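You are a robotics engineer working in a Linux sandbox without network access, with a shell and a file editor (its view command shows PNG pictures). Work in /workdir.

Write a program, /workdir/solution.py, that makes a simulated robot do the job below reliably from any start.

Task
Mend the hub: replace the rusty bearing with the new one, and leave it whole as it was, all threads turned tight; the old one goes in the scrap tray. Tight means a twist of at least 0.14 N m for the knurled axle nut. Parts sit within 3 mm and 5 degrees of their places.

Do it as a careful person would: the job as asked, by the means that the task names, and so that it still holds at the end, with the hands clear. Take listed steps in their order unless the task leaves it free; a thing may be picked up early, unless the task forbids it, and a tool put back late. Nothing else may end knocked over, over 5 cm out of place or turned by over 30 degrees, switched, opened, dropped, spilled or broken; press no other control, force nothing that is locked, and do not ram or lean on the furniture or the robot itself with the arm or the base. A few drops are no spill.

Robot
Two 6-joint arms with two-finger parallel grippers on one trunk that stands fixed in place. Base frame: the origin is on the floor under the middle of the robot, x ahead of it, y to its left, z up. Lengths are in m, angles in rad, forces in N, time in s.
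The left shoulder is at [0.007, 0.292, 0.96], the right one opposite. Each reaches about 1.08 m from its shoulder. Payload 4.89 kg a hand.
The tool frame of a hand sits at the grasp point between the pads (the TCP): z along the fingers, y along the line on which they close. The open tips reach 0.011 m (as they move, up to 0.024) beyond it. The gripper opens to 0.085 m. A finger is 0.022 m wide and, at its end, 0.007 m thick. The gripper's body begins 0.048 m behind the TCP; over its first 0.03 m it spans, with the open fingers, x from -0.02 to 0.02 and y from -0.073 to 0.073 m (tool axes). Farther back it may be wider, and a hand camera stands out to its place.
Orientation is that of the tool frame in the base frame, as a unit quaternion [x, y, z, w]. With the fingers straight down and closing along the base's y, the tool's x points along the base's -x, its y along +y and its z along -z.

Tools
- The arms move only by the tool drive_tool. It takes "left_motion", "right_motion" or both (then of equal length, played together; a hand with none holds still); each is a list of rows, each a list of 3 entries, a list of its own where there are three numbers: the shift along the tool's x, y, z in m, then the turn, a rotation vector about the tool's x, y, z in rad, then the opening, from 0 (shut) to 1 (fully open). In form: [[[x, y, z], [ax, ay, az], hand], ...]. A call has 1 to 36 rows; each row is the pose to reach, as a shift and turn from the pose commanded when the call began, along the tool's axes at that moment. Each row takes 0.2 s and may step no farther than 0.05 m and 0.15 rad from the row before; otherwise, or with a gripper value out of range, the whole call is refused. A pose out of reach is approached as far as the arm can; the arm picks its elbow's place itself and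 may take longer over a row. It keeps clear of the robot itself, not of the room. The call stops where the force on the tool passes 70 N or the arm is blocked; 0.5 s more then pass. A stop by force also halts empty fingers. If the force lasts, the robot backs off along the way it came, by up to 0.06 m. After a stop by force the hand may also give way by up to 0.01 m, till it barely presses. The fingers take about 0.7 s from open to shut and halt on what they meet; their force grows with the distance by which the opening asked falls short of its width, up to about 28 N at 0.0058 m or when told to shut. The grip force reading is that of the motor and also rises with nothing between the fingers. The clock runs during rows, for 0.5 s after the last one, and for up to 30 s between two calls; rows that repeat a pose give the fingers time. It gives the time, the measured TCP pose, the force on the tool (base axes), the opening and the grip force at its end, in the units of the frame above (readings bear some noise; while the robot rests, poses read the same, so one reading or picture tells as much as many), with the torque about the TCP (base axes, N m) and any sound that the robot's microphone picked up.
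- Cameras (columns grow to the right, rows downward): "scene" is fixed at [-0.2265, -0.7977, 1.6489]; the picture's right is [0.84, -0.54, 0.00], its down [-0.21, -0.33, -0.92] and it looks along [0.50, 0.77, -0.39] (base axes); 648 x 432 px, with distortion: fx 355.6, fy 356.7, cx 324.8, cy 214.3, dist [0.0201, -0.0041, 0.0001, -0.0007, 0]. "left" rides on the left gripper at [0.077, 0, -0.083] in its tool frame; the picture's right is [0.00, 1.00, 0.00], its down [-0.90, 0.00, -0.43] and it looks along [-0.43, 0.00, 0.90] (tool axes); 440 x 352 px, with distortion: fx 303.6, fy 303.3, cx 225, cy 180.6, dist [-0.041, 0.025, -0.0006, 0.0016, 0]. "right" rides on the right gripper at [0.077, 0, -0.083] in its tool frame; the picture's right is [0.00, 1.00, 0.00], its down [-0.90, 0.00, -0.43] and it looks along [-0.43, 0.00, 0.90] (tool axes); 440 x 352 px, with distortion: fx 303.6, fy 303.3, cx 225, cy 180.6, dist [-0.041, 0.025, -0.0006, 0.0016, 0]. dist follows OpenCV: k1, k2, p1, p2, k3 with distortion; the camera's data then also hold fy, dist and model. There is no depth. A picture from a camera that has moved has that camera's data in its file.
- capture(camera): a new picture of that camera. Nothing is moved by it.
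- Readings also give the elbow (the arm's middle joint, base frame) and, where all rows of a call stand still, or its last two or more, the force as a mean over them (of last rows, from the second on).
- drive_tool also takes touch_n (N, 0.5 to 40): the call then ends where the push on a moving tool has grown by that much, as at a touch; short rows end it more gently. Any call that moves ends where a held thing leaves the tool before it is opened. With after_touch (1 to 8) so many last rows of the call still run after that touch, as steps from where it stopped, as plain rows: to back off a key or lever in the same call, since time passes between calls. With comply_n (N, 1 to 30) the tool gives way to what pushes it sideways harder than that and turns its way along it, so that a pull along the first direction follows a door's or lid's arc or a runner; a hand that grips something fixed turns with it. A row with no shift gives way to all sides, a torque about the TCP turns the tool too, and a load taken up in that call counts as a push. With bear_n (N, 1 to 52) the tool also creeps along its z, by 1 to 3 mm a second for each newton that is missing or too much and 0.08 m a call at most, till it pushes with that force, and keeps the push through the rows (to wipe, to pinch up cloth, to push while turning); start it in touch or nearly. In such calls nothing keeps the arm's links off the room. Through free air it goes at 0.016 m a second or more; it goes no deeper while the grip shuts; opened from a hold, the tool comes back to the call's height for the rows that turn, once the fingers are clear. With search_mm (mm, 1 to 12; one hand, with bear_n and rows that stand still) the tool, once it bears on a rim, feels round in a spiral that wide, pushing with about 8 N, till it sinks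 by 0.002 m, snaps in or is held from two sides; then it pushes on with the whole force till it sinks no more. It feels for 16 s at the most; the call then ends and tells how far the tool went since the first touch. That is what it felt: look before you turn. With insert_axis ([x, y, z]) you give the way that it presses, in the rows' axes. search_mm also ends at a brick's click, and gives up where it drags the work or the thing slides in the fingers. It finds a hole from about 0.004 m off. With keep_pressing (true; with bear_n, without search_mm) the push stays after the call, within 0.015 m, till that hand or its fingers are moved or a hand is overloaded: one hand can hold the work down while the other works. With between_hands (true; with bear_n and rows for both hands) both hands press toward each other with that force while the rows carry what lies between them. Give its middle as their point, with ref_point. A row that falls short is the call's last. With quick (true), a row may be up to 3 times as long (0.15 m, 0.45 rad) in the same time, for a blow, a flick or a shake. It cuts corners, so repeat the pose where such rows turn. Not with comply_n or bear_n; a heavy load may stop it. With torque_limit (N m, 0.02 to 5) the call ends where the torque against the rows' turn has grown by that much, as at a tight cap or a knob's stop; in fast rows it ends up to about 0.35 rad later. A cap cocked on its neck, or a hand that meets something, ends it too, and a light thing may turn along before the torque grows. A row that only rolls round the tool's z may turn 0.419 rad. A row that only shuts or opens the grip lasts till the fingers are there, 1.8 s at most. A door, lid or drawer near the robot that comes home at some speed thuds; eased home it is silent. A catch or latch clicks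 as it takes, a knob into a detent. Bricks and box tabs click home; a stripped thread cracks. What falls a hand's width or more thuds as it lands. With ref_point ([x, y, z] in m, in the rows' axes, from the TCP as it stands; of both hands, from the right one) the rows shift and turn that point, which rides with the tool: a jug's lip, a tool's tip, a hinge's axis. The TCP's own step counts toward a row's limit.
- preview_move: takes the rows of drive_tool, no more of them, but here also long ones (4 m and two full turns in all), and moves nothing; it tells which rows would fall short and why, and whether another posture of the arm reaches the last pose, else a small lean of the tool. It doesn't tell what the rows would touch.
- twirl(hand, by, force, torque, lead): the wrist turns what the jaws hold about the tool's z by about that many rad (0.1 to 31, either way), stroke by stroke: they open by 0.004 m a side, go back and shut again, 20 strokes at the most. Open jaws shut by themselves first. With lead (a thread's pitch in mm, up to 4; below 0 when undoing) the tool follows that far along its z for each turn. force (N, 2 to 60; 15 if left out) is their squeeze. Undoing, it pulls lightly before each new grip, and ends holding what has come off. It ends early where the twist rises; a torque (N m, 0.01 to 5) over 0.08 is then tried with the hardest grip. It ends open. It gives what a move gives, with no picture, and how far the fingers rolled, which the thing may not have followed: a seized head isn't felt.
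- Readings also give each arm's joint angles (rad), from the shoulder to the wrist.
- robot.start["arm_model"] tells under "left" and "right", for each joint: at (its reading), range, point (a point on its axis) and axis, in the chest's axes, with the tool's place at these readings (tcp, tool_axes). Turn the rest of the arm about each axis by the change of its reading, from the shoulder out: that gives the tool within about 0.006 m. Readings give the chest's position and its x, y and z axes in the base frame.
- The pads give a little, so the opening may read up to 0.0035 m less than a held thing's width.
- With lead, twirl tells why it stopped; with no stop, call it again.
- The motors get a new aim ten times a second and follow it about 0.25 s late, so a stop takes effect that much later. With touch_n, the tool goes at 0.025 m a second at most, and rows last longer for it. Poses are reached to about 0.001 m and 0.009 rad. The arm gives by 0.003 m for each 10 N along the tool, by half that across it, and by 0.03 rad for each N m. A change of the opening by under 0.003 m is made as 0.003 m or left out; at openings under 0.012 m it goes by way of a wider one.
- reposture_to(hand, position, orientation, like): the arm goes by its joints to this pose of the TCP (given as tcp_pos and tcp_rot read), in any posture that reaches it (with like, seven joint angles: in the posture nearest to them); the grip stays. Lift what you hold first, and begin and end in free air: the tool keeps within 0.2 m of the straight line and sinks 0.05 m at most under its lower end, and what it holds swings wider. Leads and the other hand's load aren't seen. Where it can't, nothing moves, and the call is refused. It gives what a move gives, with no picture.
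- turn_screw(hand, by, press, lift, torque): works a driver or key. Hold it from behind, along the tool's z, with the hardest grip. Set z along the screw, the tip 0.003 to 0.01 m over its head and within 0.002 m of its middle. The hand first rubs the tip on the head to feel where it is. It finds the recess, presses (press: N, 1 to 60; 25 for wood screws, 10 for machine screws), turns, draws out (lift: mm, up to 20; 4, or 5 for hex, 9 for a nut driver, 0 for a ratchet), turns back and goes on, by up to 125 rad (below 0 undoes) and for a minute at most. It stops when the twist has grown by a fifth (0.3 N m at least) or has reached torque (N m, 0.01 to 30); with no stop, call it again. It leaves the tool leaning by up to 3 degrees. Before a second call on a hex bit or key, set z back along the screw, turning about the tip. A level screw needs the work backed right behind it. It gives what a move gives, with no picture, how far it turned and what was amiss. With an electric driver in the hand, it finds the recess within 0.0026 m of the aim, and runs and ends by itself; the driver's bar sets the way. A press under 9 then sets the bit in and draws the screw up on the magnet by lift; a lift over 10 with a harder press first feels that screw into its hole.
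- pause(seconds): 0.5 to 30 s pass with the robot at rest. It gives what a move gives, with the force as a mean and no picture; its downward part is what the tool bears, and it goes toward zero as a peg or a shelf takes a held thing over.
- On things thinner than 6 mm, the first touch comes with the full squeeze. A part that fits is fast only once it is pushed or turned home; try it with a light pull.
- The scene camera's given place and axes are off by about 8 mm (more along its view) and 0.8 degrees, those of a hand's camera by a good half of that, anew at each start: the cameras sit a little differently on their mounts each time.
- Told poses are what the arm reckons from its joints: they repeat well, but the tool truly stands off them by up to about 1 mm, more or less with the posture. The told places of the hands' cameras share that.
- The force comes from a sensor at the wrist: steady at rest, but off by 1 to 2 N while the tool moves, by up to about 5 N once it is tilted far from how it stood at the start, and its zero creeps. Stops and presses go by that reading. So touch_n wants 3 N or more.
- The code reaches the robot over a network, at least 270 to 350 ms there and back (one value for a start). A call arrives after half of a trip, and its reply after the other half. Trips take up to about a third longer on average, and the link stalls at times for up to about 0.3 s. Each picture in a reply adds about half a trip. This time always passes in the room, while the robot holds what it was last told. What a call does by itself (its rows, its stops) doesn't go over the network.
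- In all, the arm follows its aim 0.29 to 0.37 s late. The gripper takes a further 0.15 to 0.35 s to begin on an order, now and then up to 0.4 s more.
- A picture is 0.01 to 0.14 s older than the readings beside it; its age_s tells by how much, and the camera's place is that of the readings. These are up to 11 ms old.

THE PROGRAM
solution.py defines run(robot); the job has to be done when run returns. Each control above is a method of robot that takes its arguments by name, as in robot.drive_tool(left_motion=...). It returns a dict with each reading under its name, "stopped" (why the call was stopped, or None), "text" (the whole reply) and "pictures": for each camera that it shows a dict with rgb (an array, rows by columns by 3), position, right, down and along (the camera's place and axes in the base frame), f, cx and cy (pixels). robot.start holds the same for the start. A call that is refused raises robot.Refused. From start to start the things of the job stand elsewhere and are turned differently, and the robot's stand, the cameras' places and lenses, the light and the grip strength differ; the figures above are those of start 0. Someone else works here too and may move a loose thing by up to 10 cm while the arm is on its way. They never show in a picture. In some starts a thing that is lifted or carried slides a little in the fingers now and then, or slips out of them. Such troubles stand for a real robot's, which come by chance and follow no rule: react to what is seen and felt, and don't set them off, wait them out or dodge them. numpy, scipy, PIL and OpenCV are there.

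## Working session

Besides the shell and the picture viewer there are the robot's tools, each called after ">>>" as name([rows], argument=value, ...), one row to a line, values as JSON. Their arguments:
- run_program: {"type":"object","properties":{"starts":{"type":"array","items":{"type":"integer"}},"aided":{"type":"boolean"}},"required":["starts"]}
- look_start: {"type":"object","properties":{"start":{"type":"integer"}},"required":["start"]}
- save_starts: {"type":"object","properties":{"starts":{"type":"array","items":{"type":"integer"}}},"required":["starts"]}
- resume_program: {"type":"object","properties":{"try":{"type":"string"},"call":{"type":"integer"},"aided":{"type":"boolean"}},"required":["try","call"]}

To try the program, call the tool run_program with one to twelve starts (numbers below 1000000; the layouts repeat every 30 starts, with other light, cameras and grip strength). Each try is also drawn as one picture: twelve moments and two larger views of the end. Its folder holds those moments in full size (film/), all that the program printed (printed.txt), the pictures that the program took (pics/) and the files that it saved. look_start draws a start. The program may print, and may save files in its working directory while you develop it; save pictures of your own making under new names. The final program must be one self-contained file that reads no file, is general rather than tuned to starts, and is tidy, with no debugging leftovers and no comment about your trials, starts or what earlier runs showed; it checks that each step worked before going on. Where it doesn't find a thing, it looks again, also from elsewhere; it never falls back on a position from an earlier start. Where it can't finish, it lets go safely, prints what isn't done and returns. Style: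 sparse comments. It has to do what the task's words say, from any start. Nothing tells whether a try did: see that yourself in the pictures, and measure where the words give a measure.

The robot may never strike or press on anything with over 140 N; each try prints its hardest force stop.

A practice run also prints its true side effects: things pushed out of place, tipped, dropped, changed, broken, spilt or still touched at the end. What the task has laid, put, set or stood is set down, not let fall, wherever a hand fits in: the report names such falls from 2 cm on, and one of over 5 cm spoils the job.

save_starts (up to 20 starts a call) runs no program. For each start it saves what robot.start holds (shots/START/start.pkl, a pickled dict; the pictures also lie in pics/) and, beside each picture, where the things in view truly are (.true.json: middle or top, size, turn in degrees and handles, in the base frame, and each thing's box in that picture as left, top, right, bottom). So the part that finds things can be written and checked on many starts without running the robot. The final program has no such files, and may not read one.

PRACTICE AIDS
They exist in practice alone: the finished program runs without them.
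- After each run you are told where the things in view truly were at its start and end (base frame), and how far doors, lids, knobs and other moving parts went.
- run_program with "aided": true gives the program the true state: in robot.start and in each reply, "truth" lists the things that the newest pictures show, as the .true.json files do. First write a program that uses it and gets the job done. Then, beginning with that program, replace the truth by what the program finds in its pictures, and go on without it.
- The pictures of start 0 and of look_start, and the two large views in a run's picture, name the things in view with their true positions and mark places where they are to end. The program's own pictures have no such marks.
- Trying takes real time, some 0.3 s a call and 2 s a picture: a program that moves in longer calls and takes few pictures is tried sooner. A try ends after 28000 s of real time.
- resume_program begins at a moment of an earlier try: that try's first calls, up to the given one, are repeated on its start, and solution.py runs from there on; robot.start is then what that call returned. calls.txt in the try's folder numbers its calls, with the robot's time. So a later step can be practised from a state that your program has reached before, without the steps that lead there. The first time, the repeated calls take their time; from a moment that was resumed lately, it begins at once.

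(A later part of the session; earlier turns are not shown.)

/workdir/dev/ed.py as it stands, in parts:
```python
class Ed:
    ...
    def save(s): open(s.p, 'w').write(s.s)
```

>>> run_program(starts=[210,211,212,213,214,215,216,217,218,219])

```text
start 210: the program ran to its end; ended at 1555 s after 558 calls; force stops 0; side effects: none; picture: runs/027_start210/film.png
truly, at the start (base frame, m): new bearing middle [0.945, 0.13, 0.855], turned -89.0 degrees; hub shell middle [0.74, -0.11, 0.932], turned -90.0 degrees; dust cover middle [0.74, -0.11, 0.972], turned -90.0 degrees; knurled axle nut middle [0.74, -0.11, 0.986], turned -90.0 degrees; scrap top [0.78, -0.3, 0.854], turned -90.0 degrees
truly, at the end (base frame, m): new bearing middle [0.74, -0.11, 0.901], turned -89.0 degrees; hub shell middle [0.74, -0.11, 0.932], turned 81.0 degrees; dust cover middle [0.74, -0.11, 0.972], turned -90.0 degrees; knurled axle nut middle [0.74, -0.11, 0.986], turned 76.0 degrees; rusty bearing middle [0.782, -0.301, 0.859], turned -90.0 degrees; scrap top [0.78, -0.3, 0.854], turned -90.0 degrees; foot pump pedal middle [0.55, -0.59, 0.867], turned to -0.0 degrees (shut 0.0, open 24.0)
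truly, parts that move: tumble dryer program dial turns from 0 (shut) to 315 (open) degrees: -0 at the start, -0 to -0 on the way, -0 at the end; tumble dryer water tank slides from 0 (shut) to 200 (open) mm: 0 at the start, 0 to 0 on the way, 0 at the end; tumble dryer power button slides from 0 (shut) to 2 (open) mm: -0 at the start, -0 to -0 on the way, -0 at the end; tumble dryer start button slides from 0 (shut) to 2 (open) mm: -0 at the start, -0 to -0 on the way, -0 at the end; tumble dryer door turns from 0 (shut) to 130 (open) degrees: 0 at the start, 0 to 0 on the way, 0 at the end; washing machine start button slides from 0 (shut) to 2 (open) mm: -0 at the start, -0 to -0 on the way, -0 at the end; washing machine power button slides from 0 (shut) to 2 (open) mm: -0 at the start, -0 to -0 on the way, -0 at the end; foot pump pedal turns from 0 (shut) to 24 (open) degrees: -0 at the start, -0 to -0 on the way, -0 at the end
Setback: the rusty bearing slipped.
Setback: the hub shell slipped.
The hub is mended.

start 211: the program ran to its end; ended at 1167 s after 427 calls; force stops 0; side effects: none; picture: runs/027_start211/film.png
truly, at the start (base frame, m): new bearing middle [0.58, 0.028, 0.855], turned 132.0 degrees; hub shell middle [0.59, -0.11, 0.932], turned -90.0 degrees; dust cover middle [0.59, -0.11, 0.972], turned -90.0 degrees; knurled axle nut middle [0.59, -0.11, 0.986], turned -90.0 degrees; scrap top [0.63, -0.3, 0.854], turned -90.0 degrees; scrap tray middle [0.63, -0.3, 0.861], turned -90.0 degrees; leaflet middle [0.849, -0.202, 0.978], turned -89.0 degrees; axle vise middle [0.59, -0.11, 0.922], turned -90.0 degrees; foot pump pedal middle [0.4, -0.59, 0.867], turned to -0.0 degrees (shut 0.0, open 24.0)
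truly, at the end (base frame, m): new bearing middle [0.59, -0.11, 0.901], turned 102.0 degrees; hub shell middle [0.59, -0.11, 0.932], turned -90.0 degrees; dust cover middle [0.59, -0.11, 0.972], turned -90.0 degrees; knurled axle nut middle [0.59, -0.11, 0.986], turned -103.0 degrees; rusty bearing middle [0.631, -0.299, 0.859], turned -84.0 degrees; scrap top [0.63, -0.3, 0.854], turned -90.0 degrees; foot pump pedal middle [0.4, -0.59, 0.867], turned to -0.0 degrees (shut 0.0, open 24.0)
truly, parts that move: foot pump pedal turns from 0 (shut) to 24 (open) degrees: -0 at the start, -0 to -0 on the way, -0 at the end; tumble dryer program dial turns from 0 (shut) to 315 (open) degrees: -0 at the start, -0 to -0 on the way, -0 at the end; tumble dryer water tank slides from 0 (shut) to 200 (open) mm: 0 at the start, 0 to 0 on the way, 0 at the end; tumble dryer power button slides from 0 (shut) to 2 (open) mm: -0 at the start, -0 to -0 on the way, -0 at the end; tumble dryer start button slides from 0 (shut) to 2 (open) mm: -0 at the start, -0 to -0 on the way, -0 at the end; tumble dryer door turns from 0 (shut) to 130 (open) degrees: 0 at the start, 0 to 0 on the way, 0 at the end; washing machine start button slides from 0 (shut) to 2 (open) mm: -0 at the start, -0 to -0 on the way, -0 at the end; washing machine power button slides from 0 (shut) to 2 (open) mm: -0 at the start, -0 to -0 on the way, -0 at the end
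The hub is mended.

start 212: the program ran to its end; ended at 1315 s after 453 calls; force stops 0; side effects: none; picture: runs/027_start212/film.png
truly, at the start (base frame, m): new bearing middle [0.683, -0.318, 0.855], turned 93.0 degrees; hub shell middle [0.74, -0.21, 0.932], turned -90.0 degrees; dust cover middle [0.74, -0.21, 0.972], turned -90.0 degrees; knurled axle nut middle [0.74, -0.21, 0.986], turned -90.0 degrees; scrap top [0.78, -0.4, 0.854], turned -90.0 degrees
truly, at the end (base frame, m): new bearing middle [0.74, -0.21, 0.901], turned 107.0 degrees; hub shell middle [0.74, -0.21, 0.932], turned -90.0 degrees; dust cover middle [0.74, -0.21, 0.972], turned -90.0 degrees; knurled axle nut middle [0.74, -0.21, 0.986], turned 50.0 degrees; rusty bearing middle [0.782, -0.4, 0.859], turned -90.0 degrees; scrap top [0.78, -0.4, 0.854], turned -90.0 degrees; foot pump pedal middle [0.55, -0.69, 0.867], turned to -0.0 degrees (shut 0.0, open 24.0)
truly, parts that move: tumble dryer program dial turns from 0 (shut) to 315 (open) degrees: -0 at the start, -0 to -0 on the way, -0 at the end; tumble dryer water tank slides from 0 (shut) to 200 (open) mm: 0 at the start, 0 to 0 on the way, 0 at the end; tumble dryer power button slides from 0 (shut) to 2 (open) mm: -0 at the start, -0 to -0 on the way, -0 at the end; tumble dryer start button slides from 0 (shut) to 2 (open) mm: -0 at the start, -0 to -0 on the way, -0 at the end; washing machine start button slides from 0 (shut) to 2 (open) mm: -0 at the start, -0 to -0 on the way, -0 at the end; washing machine power button slides from 0 (shut) to 2 (open) mm: -0 at the start, -0 to -0 on the way, -0 at the end; tumble dryer door turns from 0 (shut) to 130 (open) degrees: 0 at the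 start, 0 to 0 on the way, 0 at the end; foot pump pedal turns from 0 (shut) to 24 (open) degrees: -0 at the start, -0 to -0 on the way, -0 at the end
Setback: the axle nut has been moved.
The hub is mended.

start 213: the program ran to its end; ended at 1199 s after 410 calls; force stops 0; side effects: none; picture: runs/027_start213/film.png
truly, at the start (base frame, m): new bearing middle [0.62, -0.166, 0.855], turned -62.0 degrees; hub shell middle [0.74, -0.16, 0.932], turned -90.0 degrees; dust cover middle [0.74, -0.16, 0.972], turned -90.0 degrees; knurled axle nut middle [0.74, -0.16, 0.986], turned -90.0 degrees; scrap top [0.78, -0.35, 0.854], turned -90.0 degrees; foot pump pedal middle [0.55, -0.64, 0.867], turned to -0.0 degrees (shut 0.0, open 24.0); scrap tray middle [0.78, -0.35, 0.861], turned -90.0 degrees; tumble dryer start button middle [0.539, -0.415, 0.76], slid to -0.0 (shut 0.0, open 0.002); tumble dryer power button middle [0.539, -0.31, 0.76], slid to -0.0 (shut 0.0, open 0.002); axle vise middle [0.74, -0.16, 0.922], turned -90.0 degrees; tumble dryer program dial middle [0.531, -0.155, 0.776], turned to -0.0 degrees (shut 0.0, open 315.0)
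truly, at the end (base frame, m): new bearing middle [0.74, -0.16, 0.901], turned -106.0 degrees; hub shell middle [0.74, -0.16, 0.932], turned -90.0 degrees; dust cover middle [0.74, -0.16, 0.972], turned -90.0 degrees; knurled axle nut middle [0.74, -0.16, 0.986], turned 47.0 degrees; rusty bearing middle [0.783, -0.35, 0.859], turned -90.0 degrees; scrap top [0.78, -0.35, 0.854], turned -90.0 degrees; foot pump pedal middle [0.55, -0.64, 0.867], turned to -0.0 degrees (shut 0.0, open 24.0)
truly, parts that move: foot pump pedal turns from 0 (shut) to 24 (open) degrees: -0 at the start, -0 to -0 on the way, -0 at the end; tumble dryer start button slides from 0 (shut) to 2 (open) mm: -0 at the start, -0 to -0 on the way, -0 at the end; tumble dryer power button slides from 0 (shut) to 2 (open) mm: -0 at the start, -0 to -0 on the way, -0 at the end; tumble dryer program dial turns from 0 (shut) to 315 (open) degrees: -0 at the start, -0 to -0 on the way, -0 at the end; tumble dryer water tank slides from 0 (shut) to 200 (open) mm: 0 at the start, 0 to 0 on the way, 0 at the end; washing machine start button slides from 0 (shut) to 2 (open) mm: -0 at the start, -0 to -0 on the way, -0 at the end; washing machine power button slides from 0 (shut) to 2 (open) mm: -0 at the start, -0 to -0 on the way, -0 at the end; tumble dryer door turns from 0 (shut) to 130 (open) degrees: 0 at the start, 0 to 0 on the way, 0 at the end
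The hub is mended.

start 214: the program ran to its end; ended at 1258 s after 453 calls; force stops 0; side effects: none; picture: runs/027_start214/film.png
truly, at the start (base frame, m): new bearing middle [0.591, -0.027, 0.855], turned -154.0 degrees; hub shell middle [0.69, -0.16, 0.932], turned -90.0 degrees; dust cover middle [0.69, -0.16, 0.972], turned -90.0 degrees; knurled axle nut middle [0.69, -0.16, 0.986], turned -90.0 degrees; scrap top [0.73, -0.35, 0.854], turned -90.0 degrees; axle vise middle [0.69, -0.16, 0.922], turned -90.0 degrees; scrap tray middle [0.73, -0.35, 0.861], turned -90.0 degrees; tumble dryer power button middle [0.489, -0.31, 0.76], slid to -0.0 (shut 0.0, open 0.002); tumble dryer start button middle [0.489, -0.415, 0.76], slid to -0.0 (shut 0.0, open 0.002); tumble dryer program dial middle [0.481, -0.155, 0.776], turned to -0.0 degrees (shut 0.0, open 315.0); tumble dryer water tank middle [0.563, 0.029, 0.768], slid to 0.0 (shut 0.0, open 0.2); foot pump pedal middle [0.5, -0.64, 0.867], turned to -0.0 degrees (shut 0.0, open 24.0); washing machine start button middle [0.514, 0.225, 0.76], slid to -0.0 (shut 0.0, open 0.002)
truly, at the end (base frame, m): new bearing middle [0.69, -0.16, 0.901], turned -125.0 degrees; hub shell middle [0.69, -0.16, 0.932], turned -93.0 degrees; dust cover middle [0.69, -0.159, 0.972], turned -99.0 degrees; knurled axle nut middle [0.69, -0.16, 0.986], turned 74.0 degrees; rusty bearing middle [0.733, -0.351, 0.859], turned -75.0 degrees; scrap top [0.73, -0.35, 0.854], turned -90.0 degrees; foot pump pedal middle [0.5, -0.64, 0.867], turned to -0.0 degrees (shut 0.0, open 24.0)
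truly, parts that move: tumble dryer power button slides from 0 (shut) to 2 (open) mm: -0 at the start, -0 to -0 on the way, -0 at the end; tumble dryer start button slides from 0 (shut) to 2 (open) mm: -0 at the start, -0 to -0 on the way, -0 at the end; tumble dryer program dial turns from 0 (shut) to 315 (open) degrees: -0 at the start, -0 to -0 on the way, -0 at the end; tumble dryer water tank slides from 0 (shut) to 200 (open) mm: 0 at the start, 0 to 0 on the way, 0 at the end; foot pump pedal turns from 0 (shut) to 24 (open) degrees: -0 at the start, -0 to -0 on the way, -0 at the end; washing machine start button slides from 0 (shut) to 2 (open) mm: -0 at the start, -0 to -0 on the way, -0 at the end; tumble dryer door turns from 0 (shut) to 130 (open) degrees: 0 at the start, 0 to 0 on the way, 0 at the end; washing machine power button slides from 0 (shut) to 2 (open) mm: -0 at the start, -0 to -0 on the way, -0 at the end
The hub is mended.

start 215: the program ran to its end; ended at 1213 s after 424 calls; force stops 0; side effects: none; picture: runs/027_start215/film.png
truly, at the start (base frame, m): new bearing middle [0.688, -0.003, 0.855], turned 151.0 degrees; hub shell middle [0.69, -0.11, 0.932], turned -90.0 degrees; dust cover middle [0.69, -0.11, 0.972], turned -90.0 degrees; knurled axle nut middle [0.69, -0.11, 0.986], turned -90.0 degrees; scrap top [0.73, -0.3, 0.854], turned -90.0 degrees; scrap tray middle [0.73, -0.3, 0.861], turned -90.0 degrees
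truly, at the end (base frame, m): new bearing middle [0.69, -0.11, 0.901], turned 165.0 degrees; hub shell middle [0.69, -0.11, 0.932], turned -90.0 degrees; dust cover middle [0.69, -0.11, 0.972], turned -90.0 degrees; knurled axle nut middle [0.69, -0.11, 0.986], turned -104.0 degrees; rusty bearing middle [0.732, -0.301, 0.859], turned -90.0 degrees; scrap top [0.73, -0.3, 0.854], turned -90.0 degrees; foot pump pedal middle [0.5, -0.59, 0.867], turned to -0.0 degrees (shut 0.0, open 24.0)
truly, parts that move: tumble dryer program dial turns from 0 (shut) to 315 (open) degrees: -0 at the start, -0 to -0 on the way, -0 at the end; tumble dryer water tank slides from 0 (shut) to 200 (open) mm: 0 at the start, 0 to 0 on the way, 0 at the end; tumble dryer power button slides from 0 (shut) to 2 (open) mm: -0 at the start, -0 to -0 on the way, -0 at the end; tumble dryer start button slides from 0 (shut) to 2 (open) mm: -0 at the start, -0 to -0 on the way, -0 at the end; foot pump pedal turns from 0 (shut) to 24 (open) degrees: -0 at the start, -0 to -0 on the way, -0 at the end; tumble dryer door turns from 0 (shut) to 130 (open) degrees: 0 at the start, 0 to 0 on the way, 0 at the end; washing machine start button slides from 0 (shut) to 2 (open) mm: -0 at the start, -0 to -0 on the way, -0 at the end; washing machine power button slides from 0 (shut) to 2 (open) mm: -0 at the start, -0 to -0 on the way, -0 at the end
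The hub is mended.

start 216: the program ran to its end; ended at 1327 s after 470 calls; force stops 0; side effects: none; picture: runs/027_start216/film.png
truly, at the start (base frame, m): new bearing middle [0.734, -0.169, 0.855], turned -112.0 degrees; hub shell middle [0.64, -0.21, 0.932], turned -90.0 degrees; dust cover middle [0.64, -0.21, 0.972], turned -90.0 degrees; knurled axle nut middle [0.64, -0.21, 0.986], turned -90.0 degrees; scrap top [0.68, -0.4, 0.854], turned -90.0 degrees
truly, at the end (base frame, m): new bearing middle [0.64, -0.21, 0.901], turned -129.0 degrees; hub shell middle [0.64, -0.21, 0.932], turned -90.0 degrees; dust cover middle [0.64, -0.21, 0.972], turned -90.0 degrees; knurled axle nut middle [0.64, -0.21, 0.986], turned 46.0 degrees; rusty bearing middle [0.681, -0.4, 0.859], turned -90.0 degrees; scrap top [0.68, -0.4, 0.854], turned -90.0 degrees; foot pump pedal middle [0.45, -0.69, 0.867], turned to -0.0 degrees (shut 0.0, open 24.0); tumble dryer start button middle [0.439, -0.465, 0.76], slid to -0.0 (shut 0.0, open 0.002)
truly, parts that move: tumble dryer program dial turns from 0 (shut) to 315 (open) degrees: -0 at the start, -0 to -0 on the way, -0 at the end; tumble dryer water tank slides from 0 (shut) to 200 (open) mm: 0 at the start, 0 to 0 on the way, 0 at the end; tumble dryer power button slides from 0 (shut) to 2 (open) mm: -0 at the start, -0 to -0 on the way, -0 at the end; tumble dryer door turns from 0 (shut) to 130 (open) degrees: 0 at the start, 0 to 0 on the way, 0 at the end; washing machine start button slides from 0 (shut) to 2 (open) mm: -0 at the start, -0 to -0 on the way, -0 at the end; tumble dryer start button slides from 0 (shut) to 2 (open) mm: -0 at the start, -0 to -0 on the way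, -0 at the end; washing machine power button slides from 0 (shut) to 2 (open) mm: -0 at the start, -0 to -0 on the way, -0 at the end; foot pump pedal turns from 0 (shut) to 24 (open) degrees: -0 at the start, -0 to -0 on the way, -0 at the end
Setback: the new bearing has been moved.
The hub is mended.

start 217: the program ran to its end; ended at 1291 s after 436 calls; force stops 0; side effects: none; picture: runs/027_start217/film.png
truly, at the start (base frame, m): new bearing middle [0.769, 0.061, 0.855], turned -155.0 degrees; hub shell middle [0.64, -0.11, 0.932], turned -90.0 degrees; dust cover middle [0.64, -0.11, 0.972], turned -90.0 degrees; knurled axle nut middle [0.64, -0.11, 0.986], turned -90.0 degrees; scrap top [0.68, -0.3, 0.854], turned -90.0 degrees; scrap tray middle [0.68, -0.3, 0.861], turned -90.0 degrees; axle vise middle [0.64, -0.11, 0.922], turned -90.0 degrees; tumble dryer power button middle [0.439, -0.26, 0.76], slid to -0.0 (shut 0.0, open 0.002); tumble dryer water tank middle [0.513, 0.078, 0.768], slid to 0.0 (shut 0.0, open 0.2); tumble dryer start button middle [0.439, -0.365, 0.76], slid to -0.0 (shut 0.0, open 0.002); tumble dryer program dial middle [0.431, -0.105, 0.776], turned to -0.0 degrees (shut 0.0, open 315.0); washing machine start button middle [0.464, 0.275, 0.76], slid to -0.0 (shut 0.0, open 0.002)
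truly, at the end (base frame, m): new bearing middle [0.64, -0.11, 0.901], turned -125.0 degrees; hub shell middle [0.641, -0.11, 0.932], turned -90.0 degrees; dust cover middle [0.64, -0.111, 0.972], turned -90.0 degrees; rusty bearing middle [0.682, -0.3, 0.859], turned -90.0 degrees; scrap top [0.68, -0.3, 0.854], turned -90.0 degrees; foot pump pedal middle [0.45, -0.59, 0.867], turned to -0.0 degrees (shut 0.0, open 24.0)
truly, parts that move: tumble dryer power button slides from 0 (shut) to 2 (open) mm: -0 at the start, -0 to -0 on the way, -0 at the end; tumble dryer water tank slides from 0 (shut) to 200 (open) mm: 0 at the start, 0 to 0 on the way, 0 at the end; tumble dryer start button slides from 0 (shut) to 2 (open) mm: -0 at the start, -0 to -0 on the way, -0 at the end; tumble dryer program dial turns from 0 (shut) to 315 (open) degrees: -0 at the start, -0 to -0 on the way, -0 at the end; washing machine start button slides from 0 (shut) to 2 (open) mm: -0 at the start, -0 to -0 on the way, -0 at the end; tumble dryer door turns from 0 (shut) to 130 (open) degrees: 0 at the start, 0 to 0 on the way, 0 at the end; washing machine power button slides from 0 (shut) to 2 (open) mm: -0 at the start, -0 to -0 on the way, -0 at the end; foot pump pedal turns from 0 (shut) to 24 (open) degrees: -0 at the start, -0 to -0 on the way, -0 at the end
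The hub is mended.

start 218: the program ran to its end; ended at 1322 s after 477 calls; force stops 0; side effects: none; picture: runs/027_start218/film.png
truly, at the start (base frame, m): new bearing middle [0.742, -0.005, 0.855], turned -12.0 degrees; hub shell middle [0.64, -0.11, 0.932], turned -90.0 degrees; dust cover middle [0.64, -0.11, 0.972], turned -90.0 degrees; knurled axle nut middle [0.64, -0.11, 0.986], turned -90.0 degrees; scrap top [0.68, -0.3, 0.854], turned -90.0 degrees; scrap tray middle [0.68, -0.3, 0.861], turned -90.0 degrees; axle vise middle [0.64, -0.11, 0.922], turned -90.0 degrees; leaflet middle [0.899, -0.2, 0.978], turned -90.0 degrees; foot pump pedal middle [0.45, -0.59, 0.867], turned to -0.0 degrees (shut 0.0, open 24.0)
truly, at the end (base frame, m): new bearing middle [0.64, -0.11, 0.901], turned 82.0 degrees; hub shell middle [0.64, -0.11, 0.932], turned -90.0 degrees; dust cover middle [0.64, -0.11, 0.972], turned -91.0 degrees; knurled axle nut middle [0.64, -0.11, 0.986], turned 74.0 degrees; rusty bearing middle [0.682, -0.3, 0.859], turned -75.0 degrees; scrap top [0.68, -0.3, 0.854], turned -90.0 degrees; foot pump pedal middle [0.45, -0.59, 0.867], turned to -0.0 degrees (shut 0.0, open 24.0)
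truly, parts that move: foot pump pedal turns from 0 (shut) to 24 (open) degrees: -0 at the start, -0 to -0 on the way, -0 at the end; tumble dryer program dial turns from 0 (shut) to 315 (open) degrees: -0 at the start, -0 to -0 on the way, -0 at the end; tumble dryer water tank slides from 0 (shut) to 200 (open) mm: 0 at the start, 0 to 0 on the way, 0 at the end; tumble dryer power button slides from 0 (shut) to 2 (open) mm: -0 at the start, -0 to -0 on the way, -0 at the end; tumble dryer door turns from 0 (shut) to 130 (open) degrees: 0 at the start, 0 to 0 on the way, 0 at the end; washing machine start button slides from 0 (shut) to 2 (open) mm: -0 at the start, -0 to -0 on the way, -0 at the end; tumble dryer start button slides from 0 (shut) to 2 (open) mm: -0 at the start, -0 to -0 on the way, -0 at the end; washing machine power button slides from 0 (shut) to 2 (open) mm: -0 at the start, -0 to -0 on the way, -0 at the end
Setback: the new bearing slipped.
Setback: the dust cover has been moved.
The hub is mended.

start 219: the program ran to its end; ended at 1218 s after 424 calls; force stops 0; side effects: none; picture: runs/027_start219/film.png
truly, at the start (base frame, m): new bearing middle [0.571, -0.189, 0.855], turned 30.0 degrees; hub shell middle [0.69, -0.16, 0.932], turned -90.0 degrees; dust cover middle [0.69, -0.16, 0.972], turned -90.0 degrees; knurled axle nut middle [0.69, -0.16, 0.986], turned -90.0 degrees; scrap top [0.73, -0.35, 0.854], turned -90.0 degrees; foot pump pedal middle [0.5, -0.64, 0.867], turned to -0.0 degrees (shut 0.0, open 24.0); tumble dryer start button middle [0.489, -0.415, 0.76], slid to -0.0 (shut 0.0, open 0.002); tumble dryer power button middle [0.489, -0.31, 0.76], slid to -0.0 (shut 0.0, open 0.002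)
truly, at the end (base frame, m): new bearing middle [0.69, -0.16, 0.901], turned 45.0 degrees; hub shell middle [0.69, -0.16, 0.932], turned -90.0 degrees; dust cover middle [0.69, -0.16, 0.972], turned -90.0 degrees; knurled axle nut middle [0.69, -0.16, 0.986], turned -134.0 degrees; rusty bearing middle [0.732, -0.35, 0.859], turned -90.0 degrees; scrap top [0.73, -0.35, 0.854], turned -90.0 degrees; foot pump pedal middle [0.5, -0.64, 0.867], turned to -0.0 degrees (shut 0.0, open 24.0)
truly, parts that move: foot pump pedal turns from 0 (shut) to 24 (open) degrees: -0 at the start, -0 to -0 on the way, -0 at the end; tumble dryer start button slides from 0 (shut) to 2 (open) mm: -0 at the start, -0 to -0 on the way, -0 at the end; tumble dryer power button slides from 0 (shut) to 2 (open) mm: -0 at the start, -0 to -0 on the way, -0 at the end; tumble dryer program dial turns from 0 (shut) to 315 (open) degrees: -0 at the start, -0 to -0 on the way, -0 at the end; tumble dryer water tank slides from 0 (shut) to 200 (open) mm: 0 at the start, 0 to 0 on the way, 0 at the end; washing machine start button slides from 0 (shut) to 2 (open) mm: -0 at the start, -0 to -0 on the way, -0 at the end; washing machine power button slides from 0 (shut) to 2 (open) mm: -0 at the start, -0 to -0 on the way, -0 at the end; tumble dryer door turns from 0 (shut) to 130 (open) degrees: 0 at the start, 0 to 0 on the way, 0 at the end
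Setback: the hub shell slipped.
The hub is mended.
```

View /workdir/runs/027_start217/film.png

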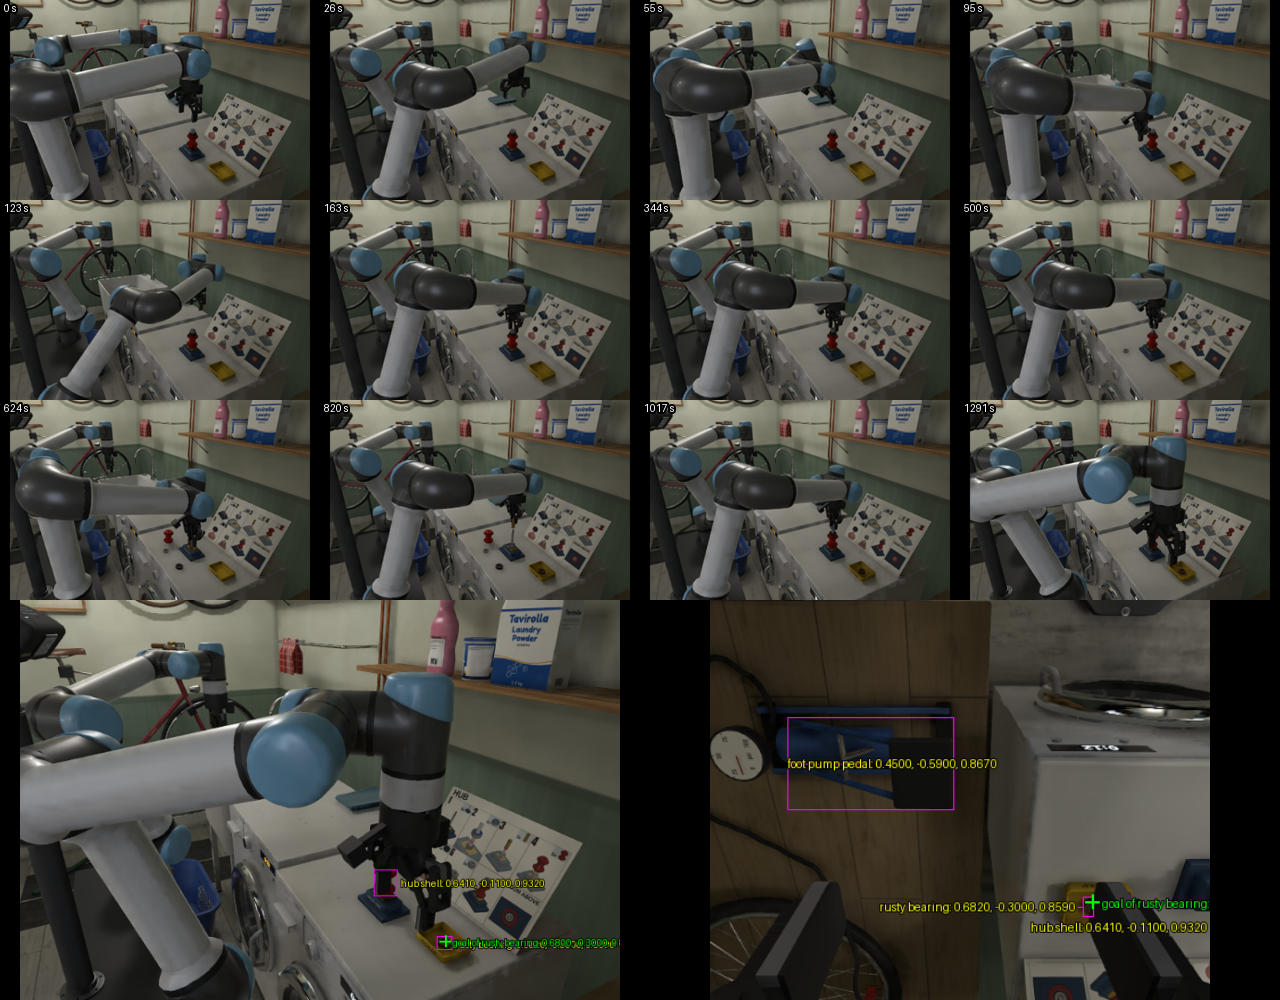

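View /workdir/runs/027_start210/film.png

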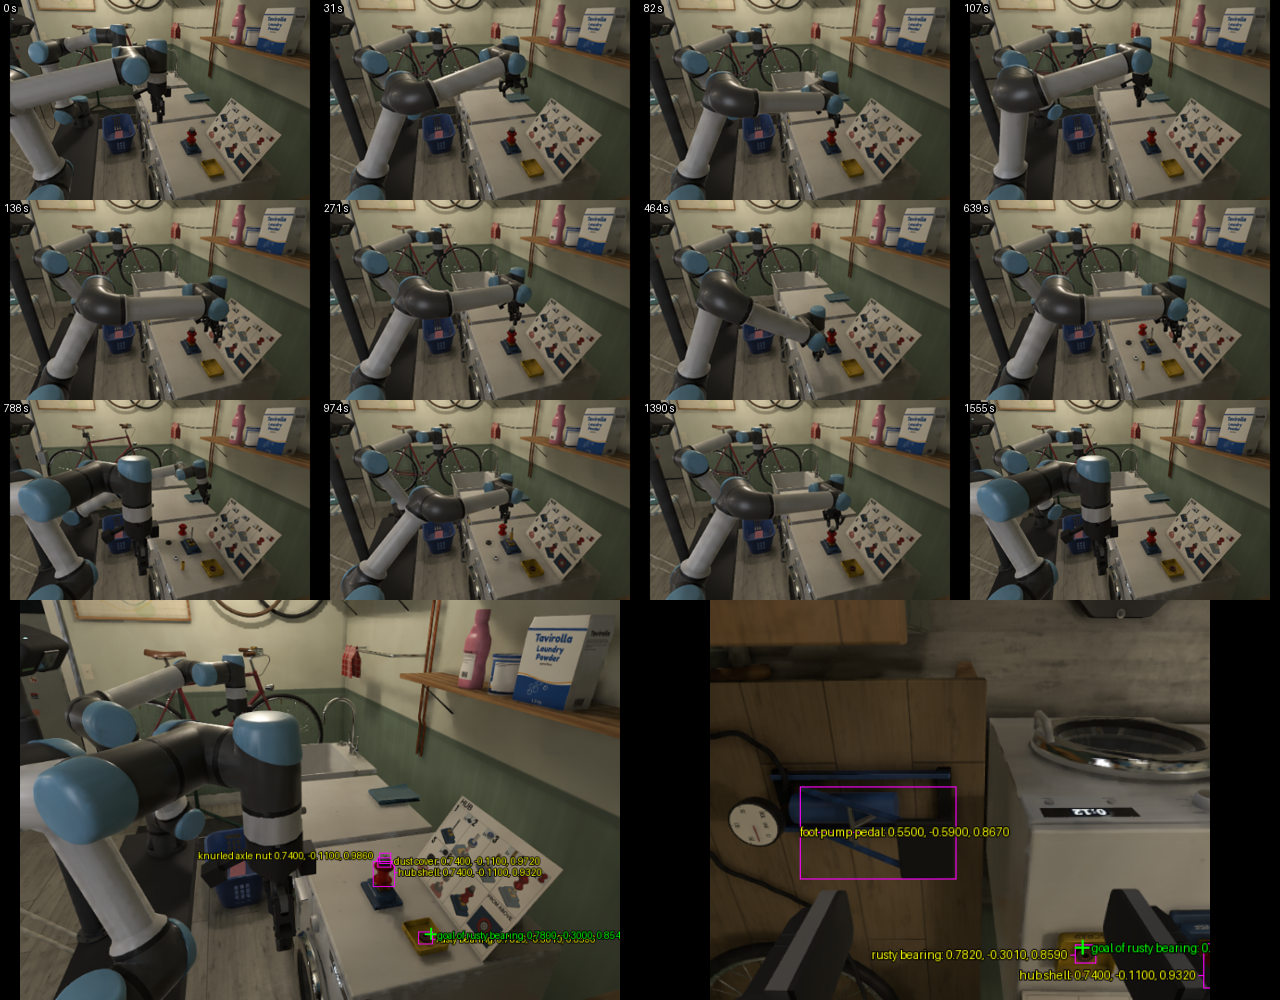

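```bash
cd /workdir; ls runs/027_start217 runs/027_start217/film; ls runs/027_start217/pics | tail -12; tail -30 runs/027_start217/calls.txt | cut -c1-220
```

```text
runs/027_start217:
calls.txt
film
film.png
pics
printed.txt
solution.py

runs/027_start217/film:
00_0s.png
01_26s.png
02_55s.png
03_95s.png
04_123s.png
05_163s.png
06_344s.png
07_500s.png
08_624s.png
09_820s.png
10_1017s.png
11_1291s.png
452_right.json
452_right.png
454_right.json
454_right.png
474_right.json
474_right.png
476_right.json
476_right.png
478_right.json
478_right.png
480_right.json
480_right.png
407 1241.9 s drive_tool
408 1242.3 s capture
409 1244.5 s drive_tool
410 1244.9 s capture
411 1246.2 s preview_move
412 1248.2 s drive_tool
413 1252.0 s drive_tool
414 1253.3 s drive_tool
415 1255.1 s drive_tool
416 1257.0 s drive_tool
417 1258.6 s drive_tool
418 1260.3 s drive_tool
419 1262.0 s drive_tool
420 1263.6 s drive_tool
421 1265.2 s drive_tool
422 1266.9 s drive_tool
423 1268.5 s drive_tool
424 1270.1 s drive_tool
425 1271.8 s drive_tool
426 1273.5 s drive_tool
427 1274.9 s drive_tool
428 1277.1 s drive_tool
429 1277.4 s capture
430 1279.7 s drive_tool
431 1280.2 s capture
432 1284.4 s drive_tool
433 1284.8 s capture
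434 1287.3 s drive_tool
435 1287.7 s capture
436 1291.1 s drive_tool
```

```bash
cd /workdir && python3 - <<'E'
from PIL import Image
import glob
ims=[]
for s in range(210,220):
    fs=sorted(glob.glob(f'runs/027_start{s}/pics/*_right.png'),key=lambda f:int(f.split('/')[-1].split('_')[0]))
    ims.append(Image.open(fs[-3]).convert('RGB').crop((110,20,330,300)))
W=Image.new('RGB',(220*5,280*2))
for i,m in enumerate(ims): W.paste(m,((i%5)*220,(i//5)*280))
W.resize((1650,840)).save('/tmp/end027.png')
E
```

```text
(no output)
```

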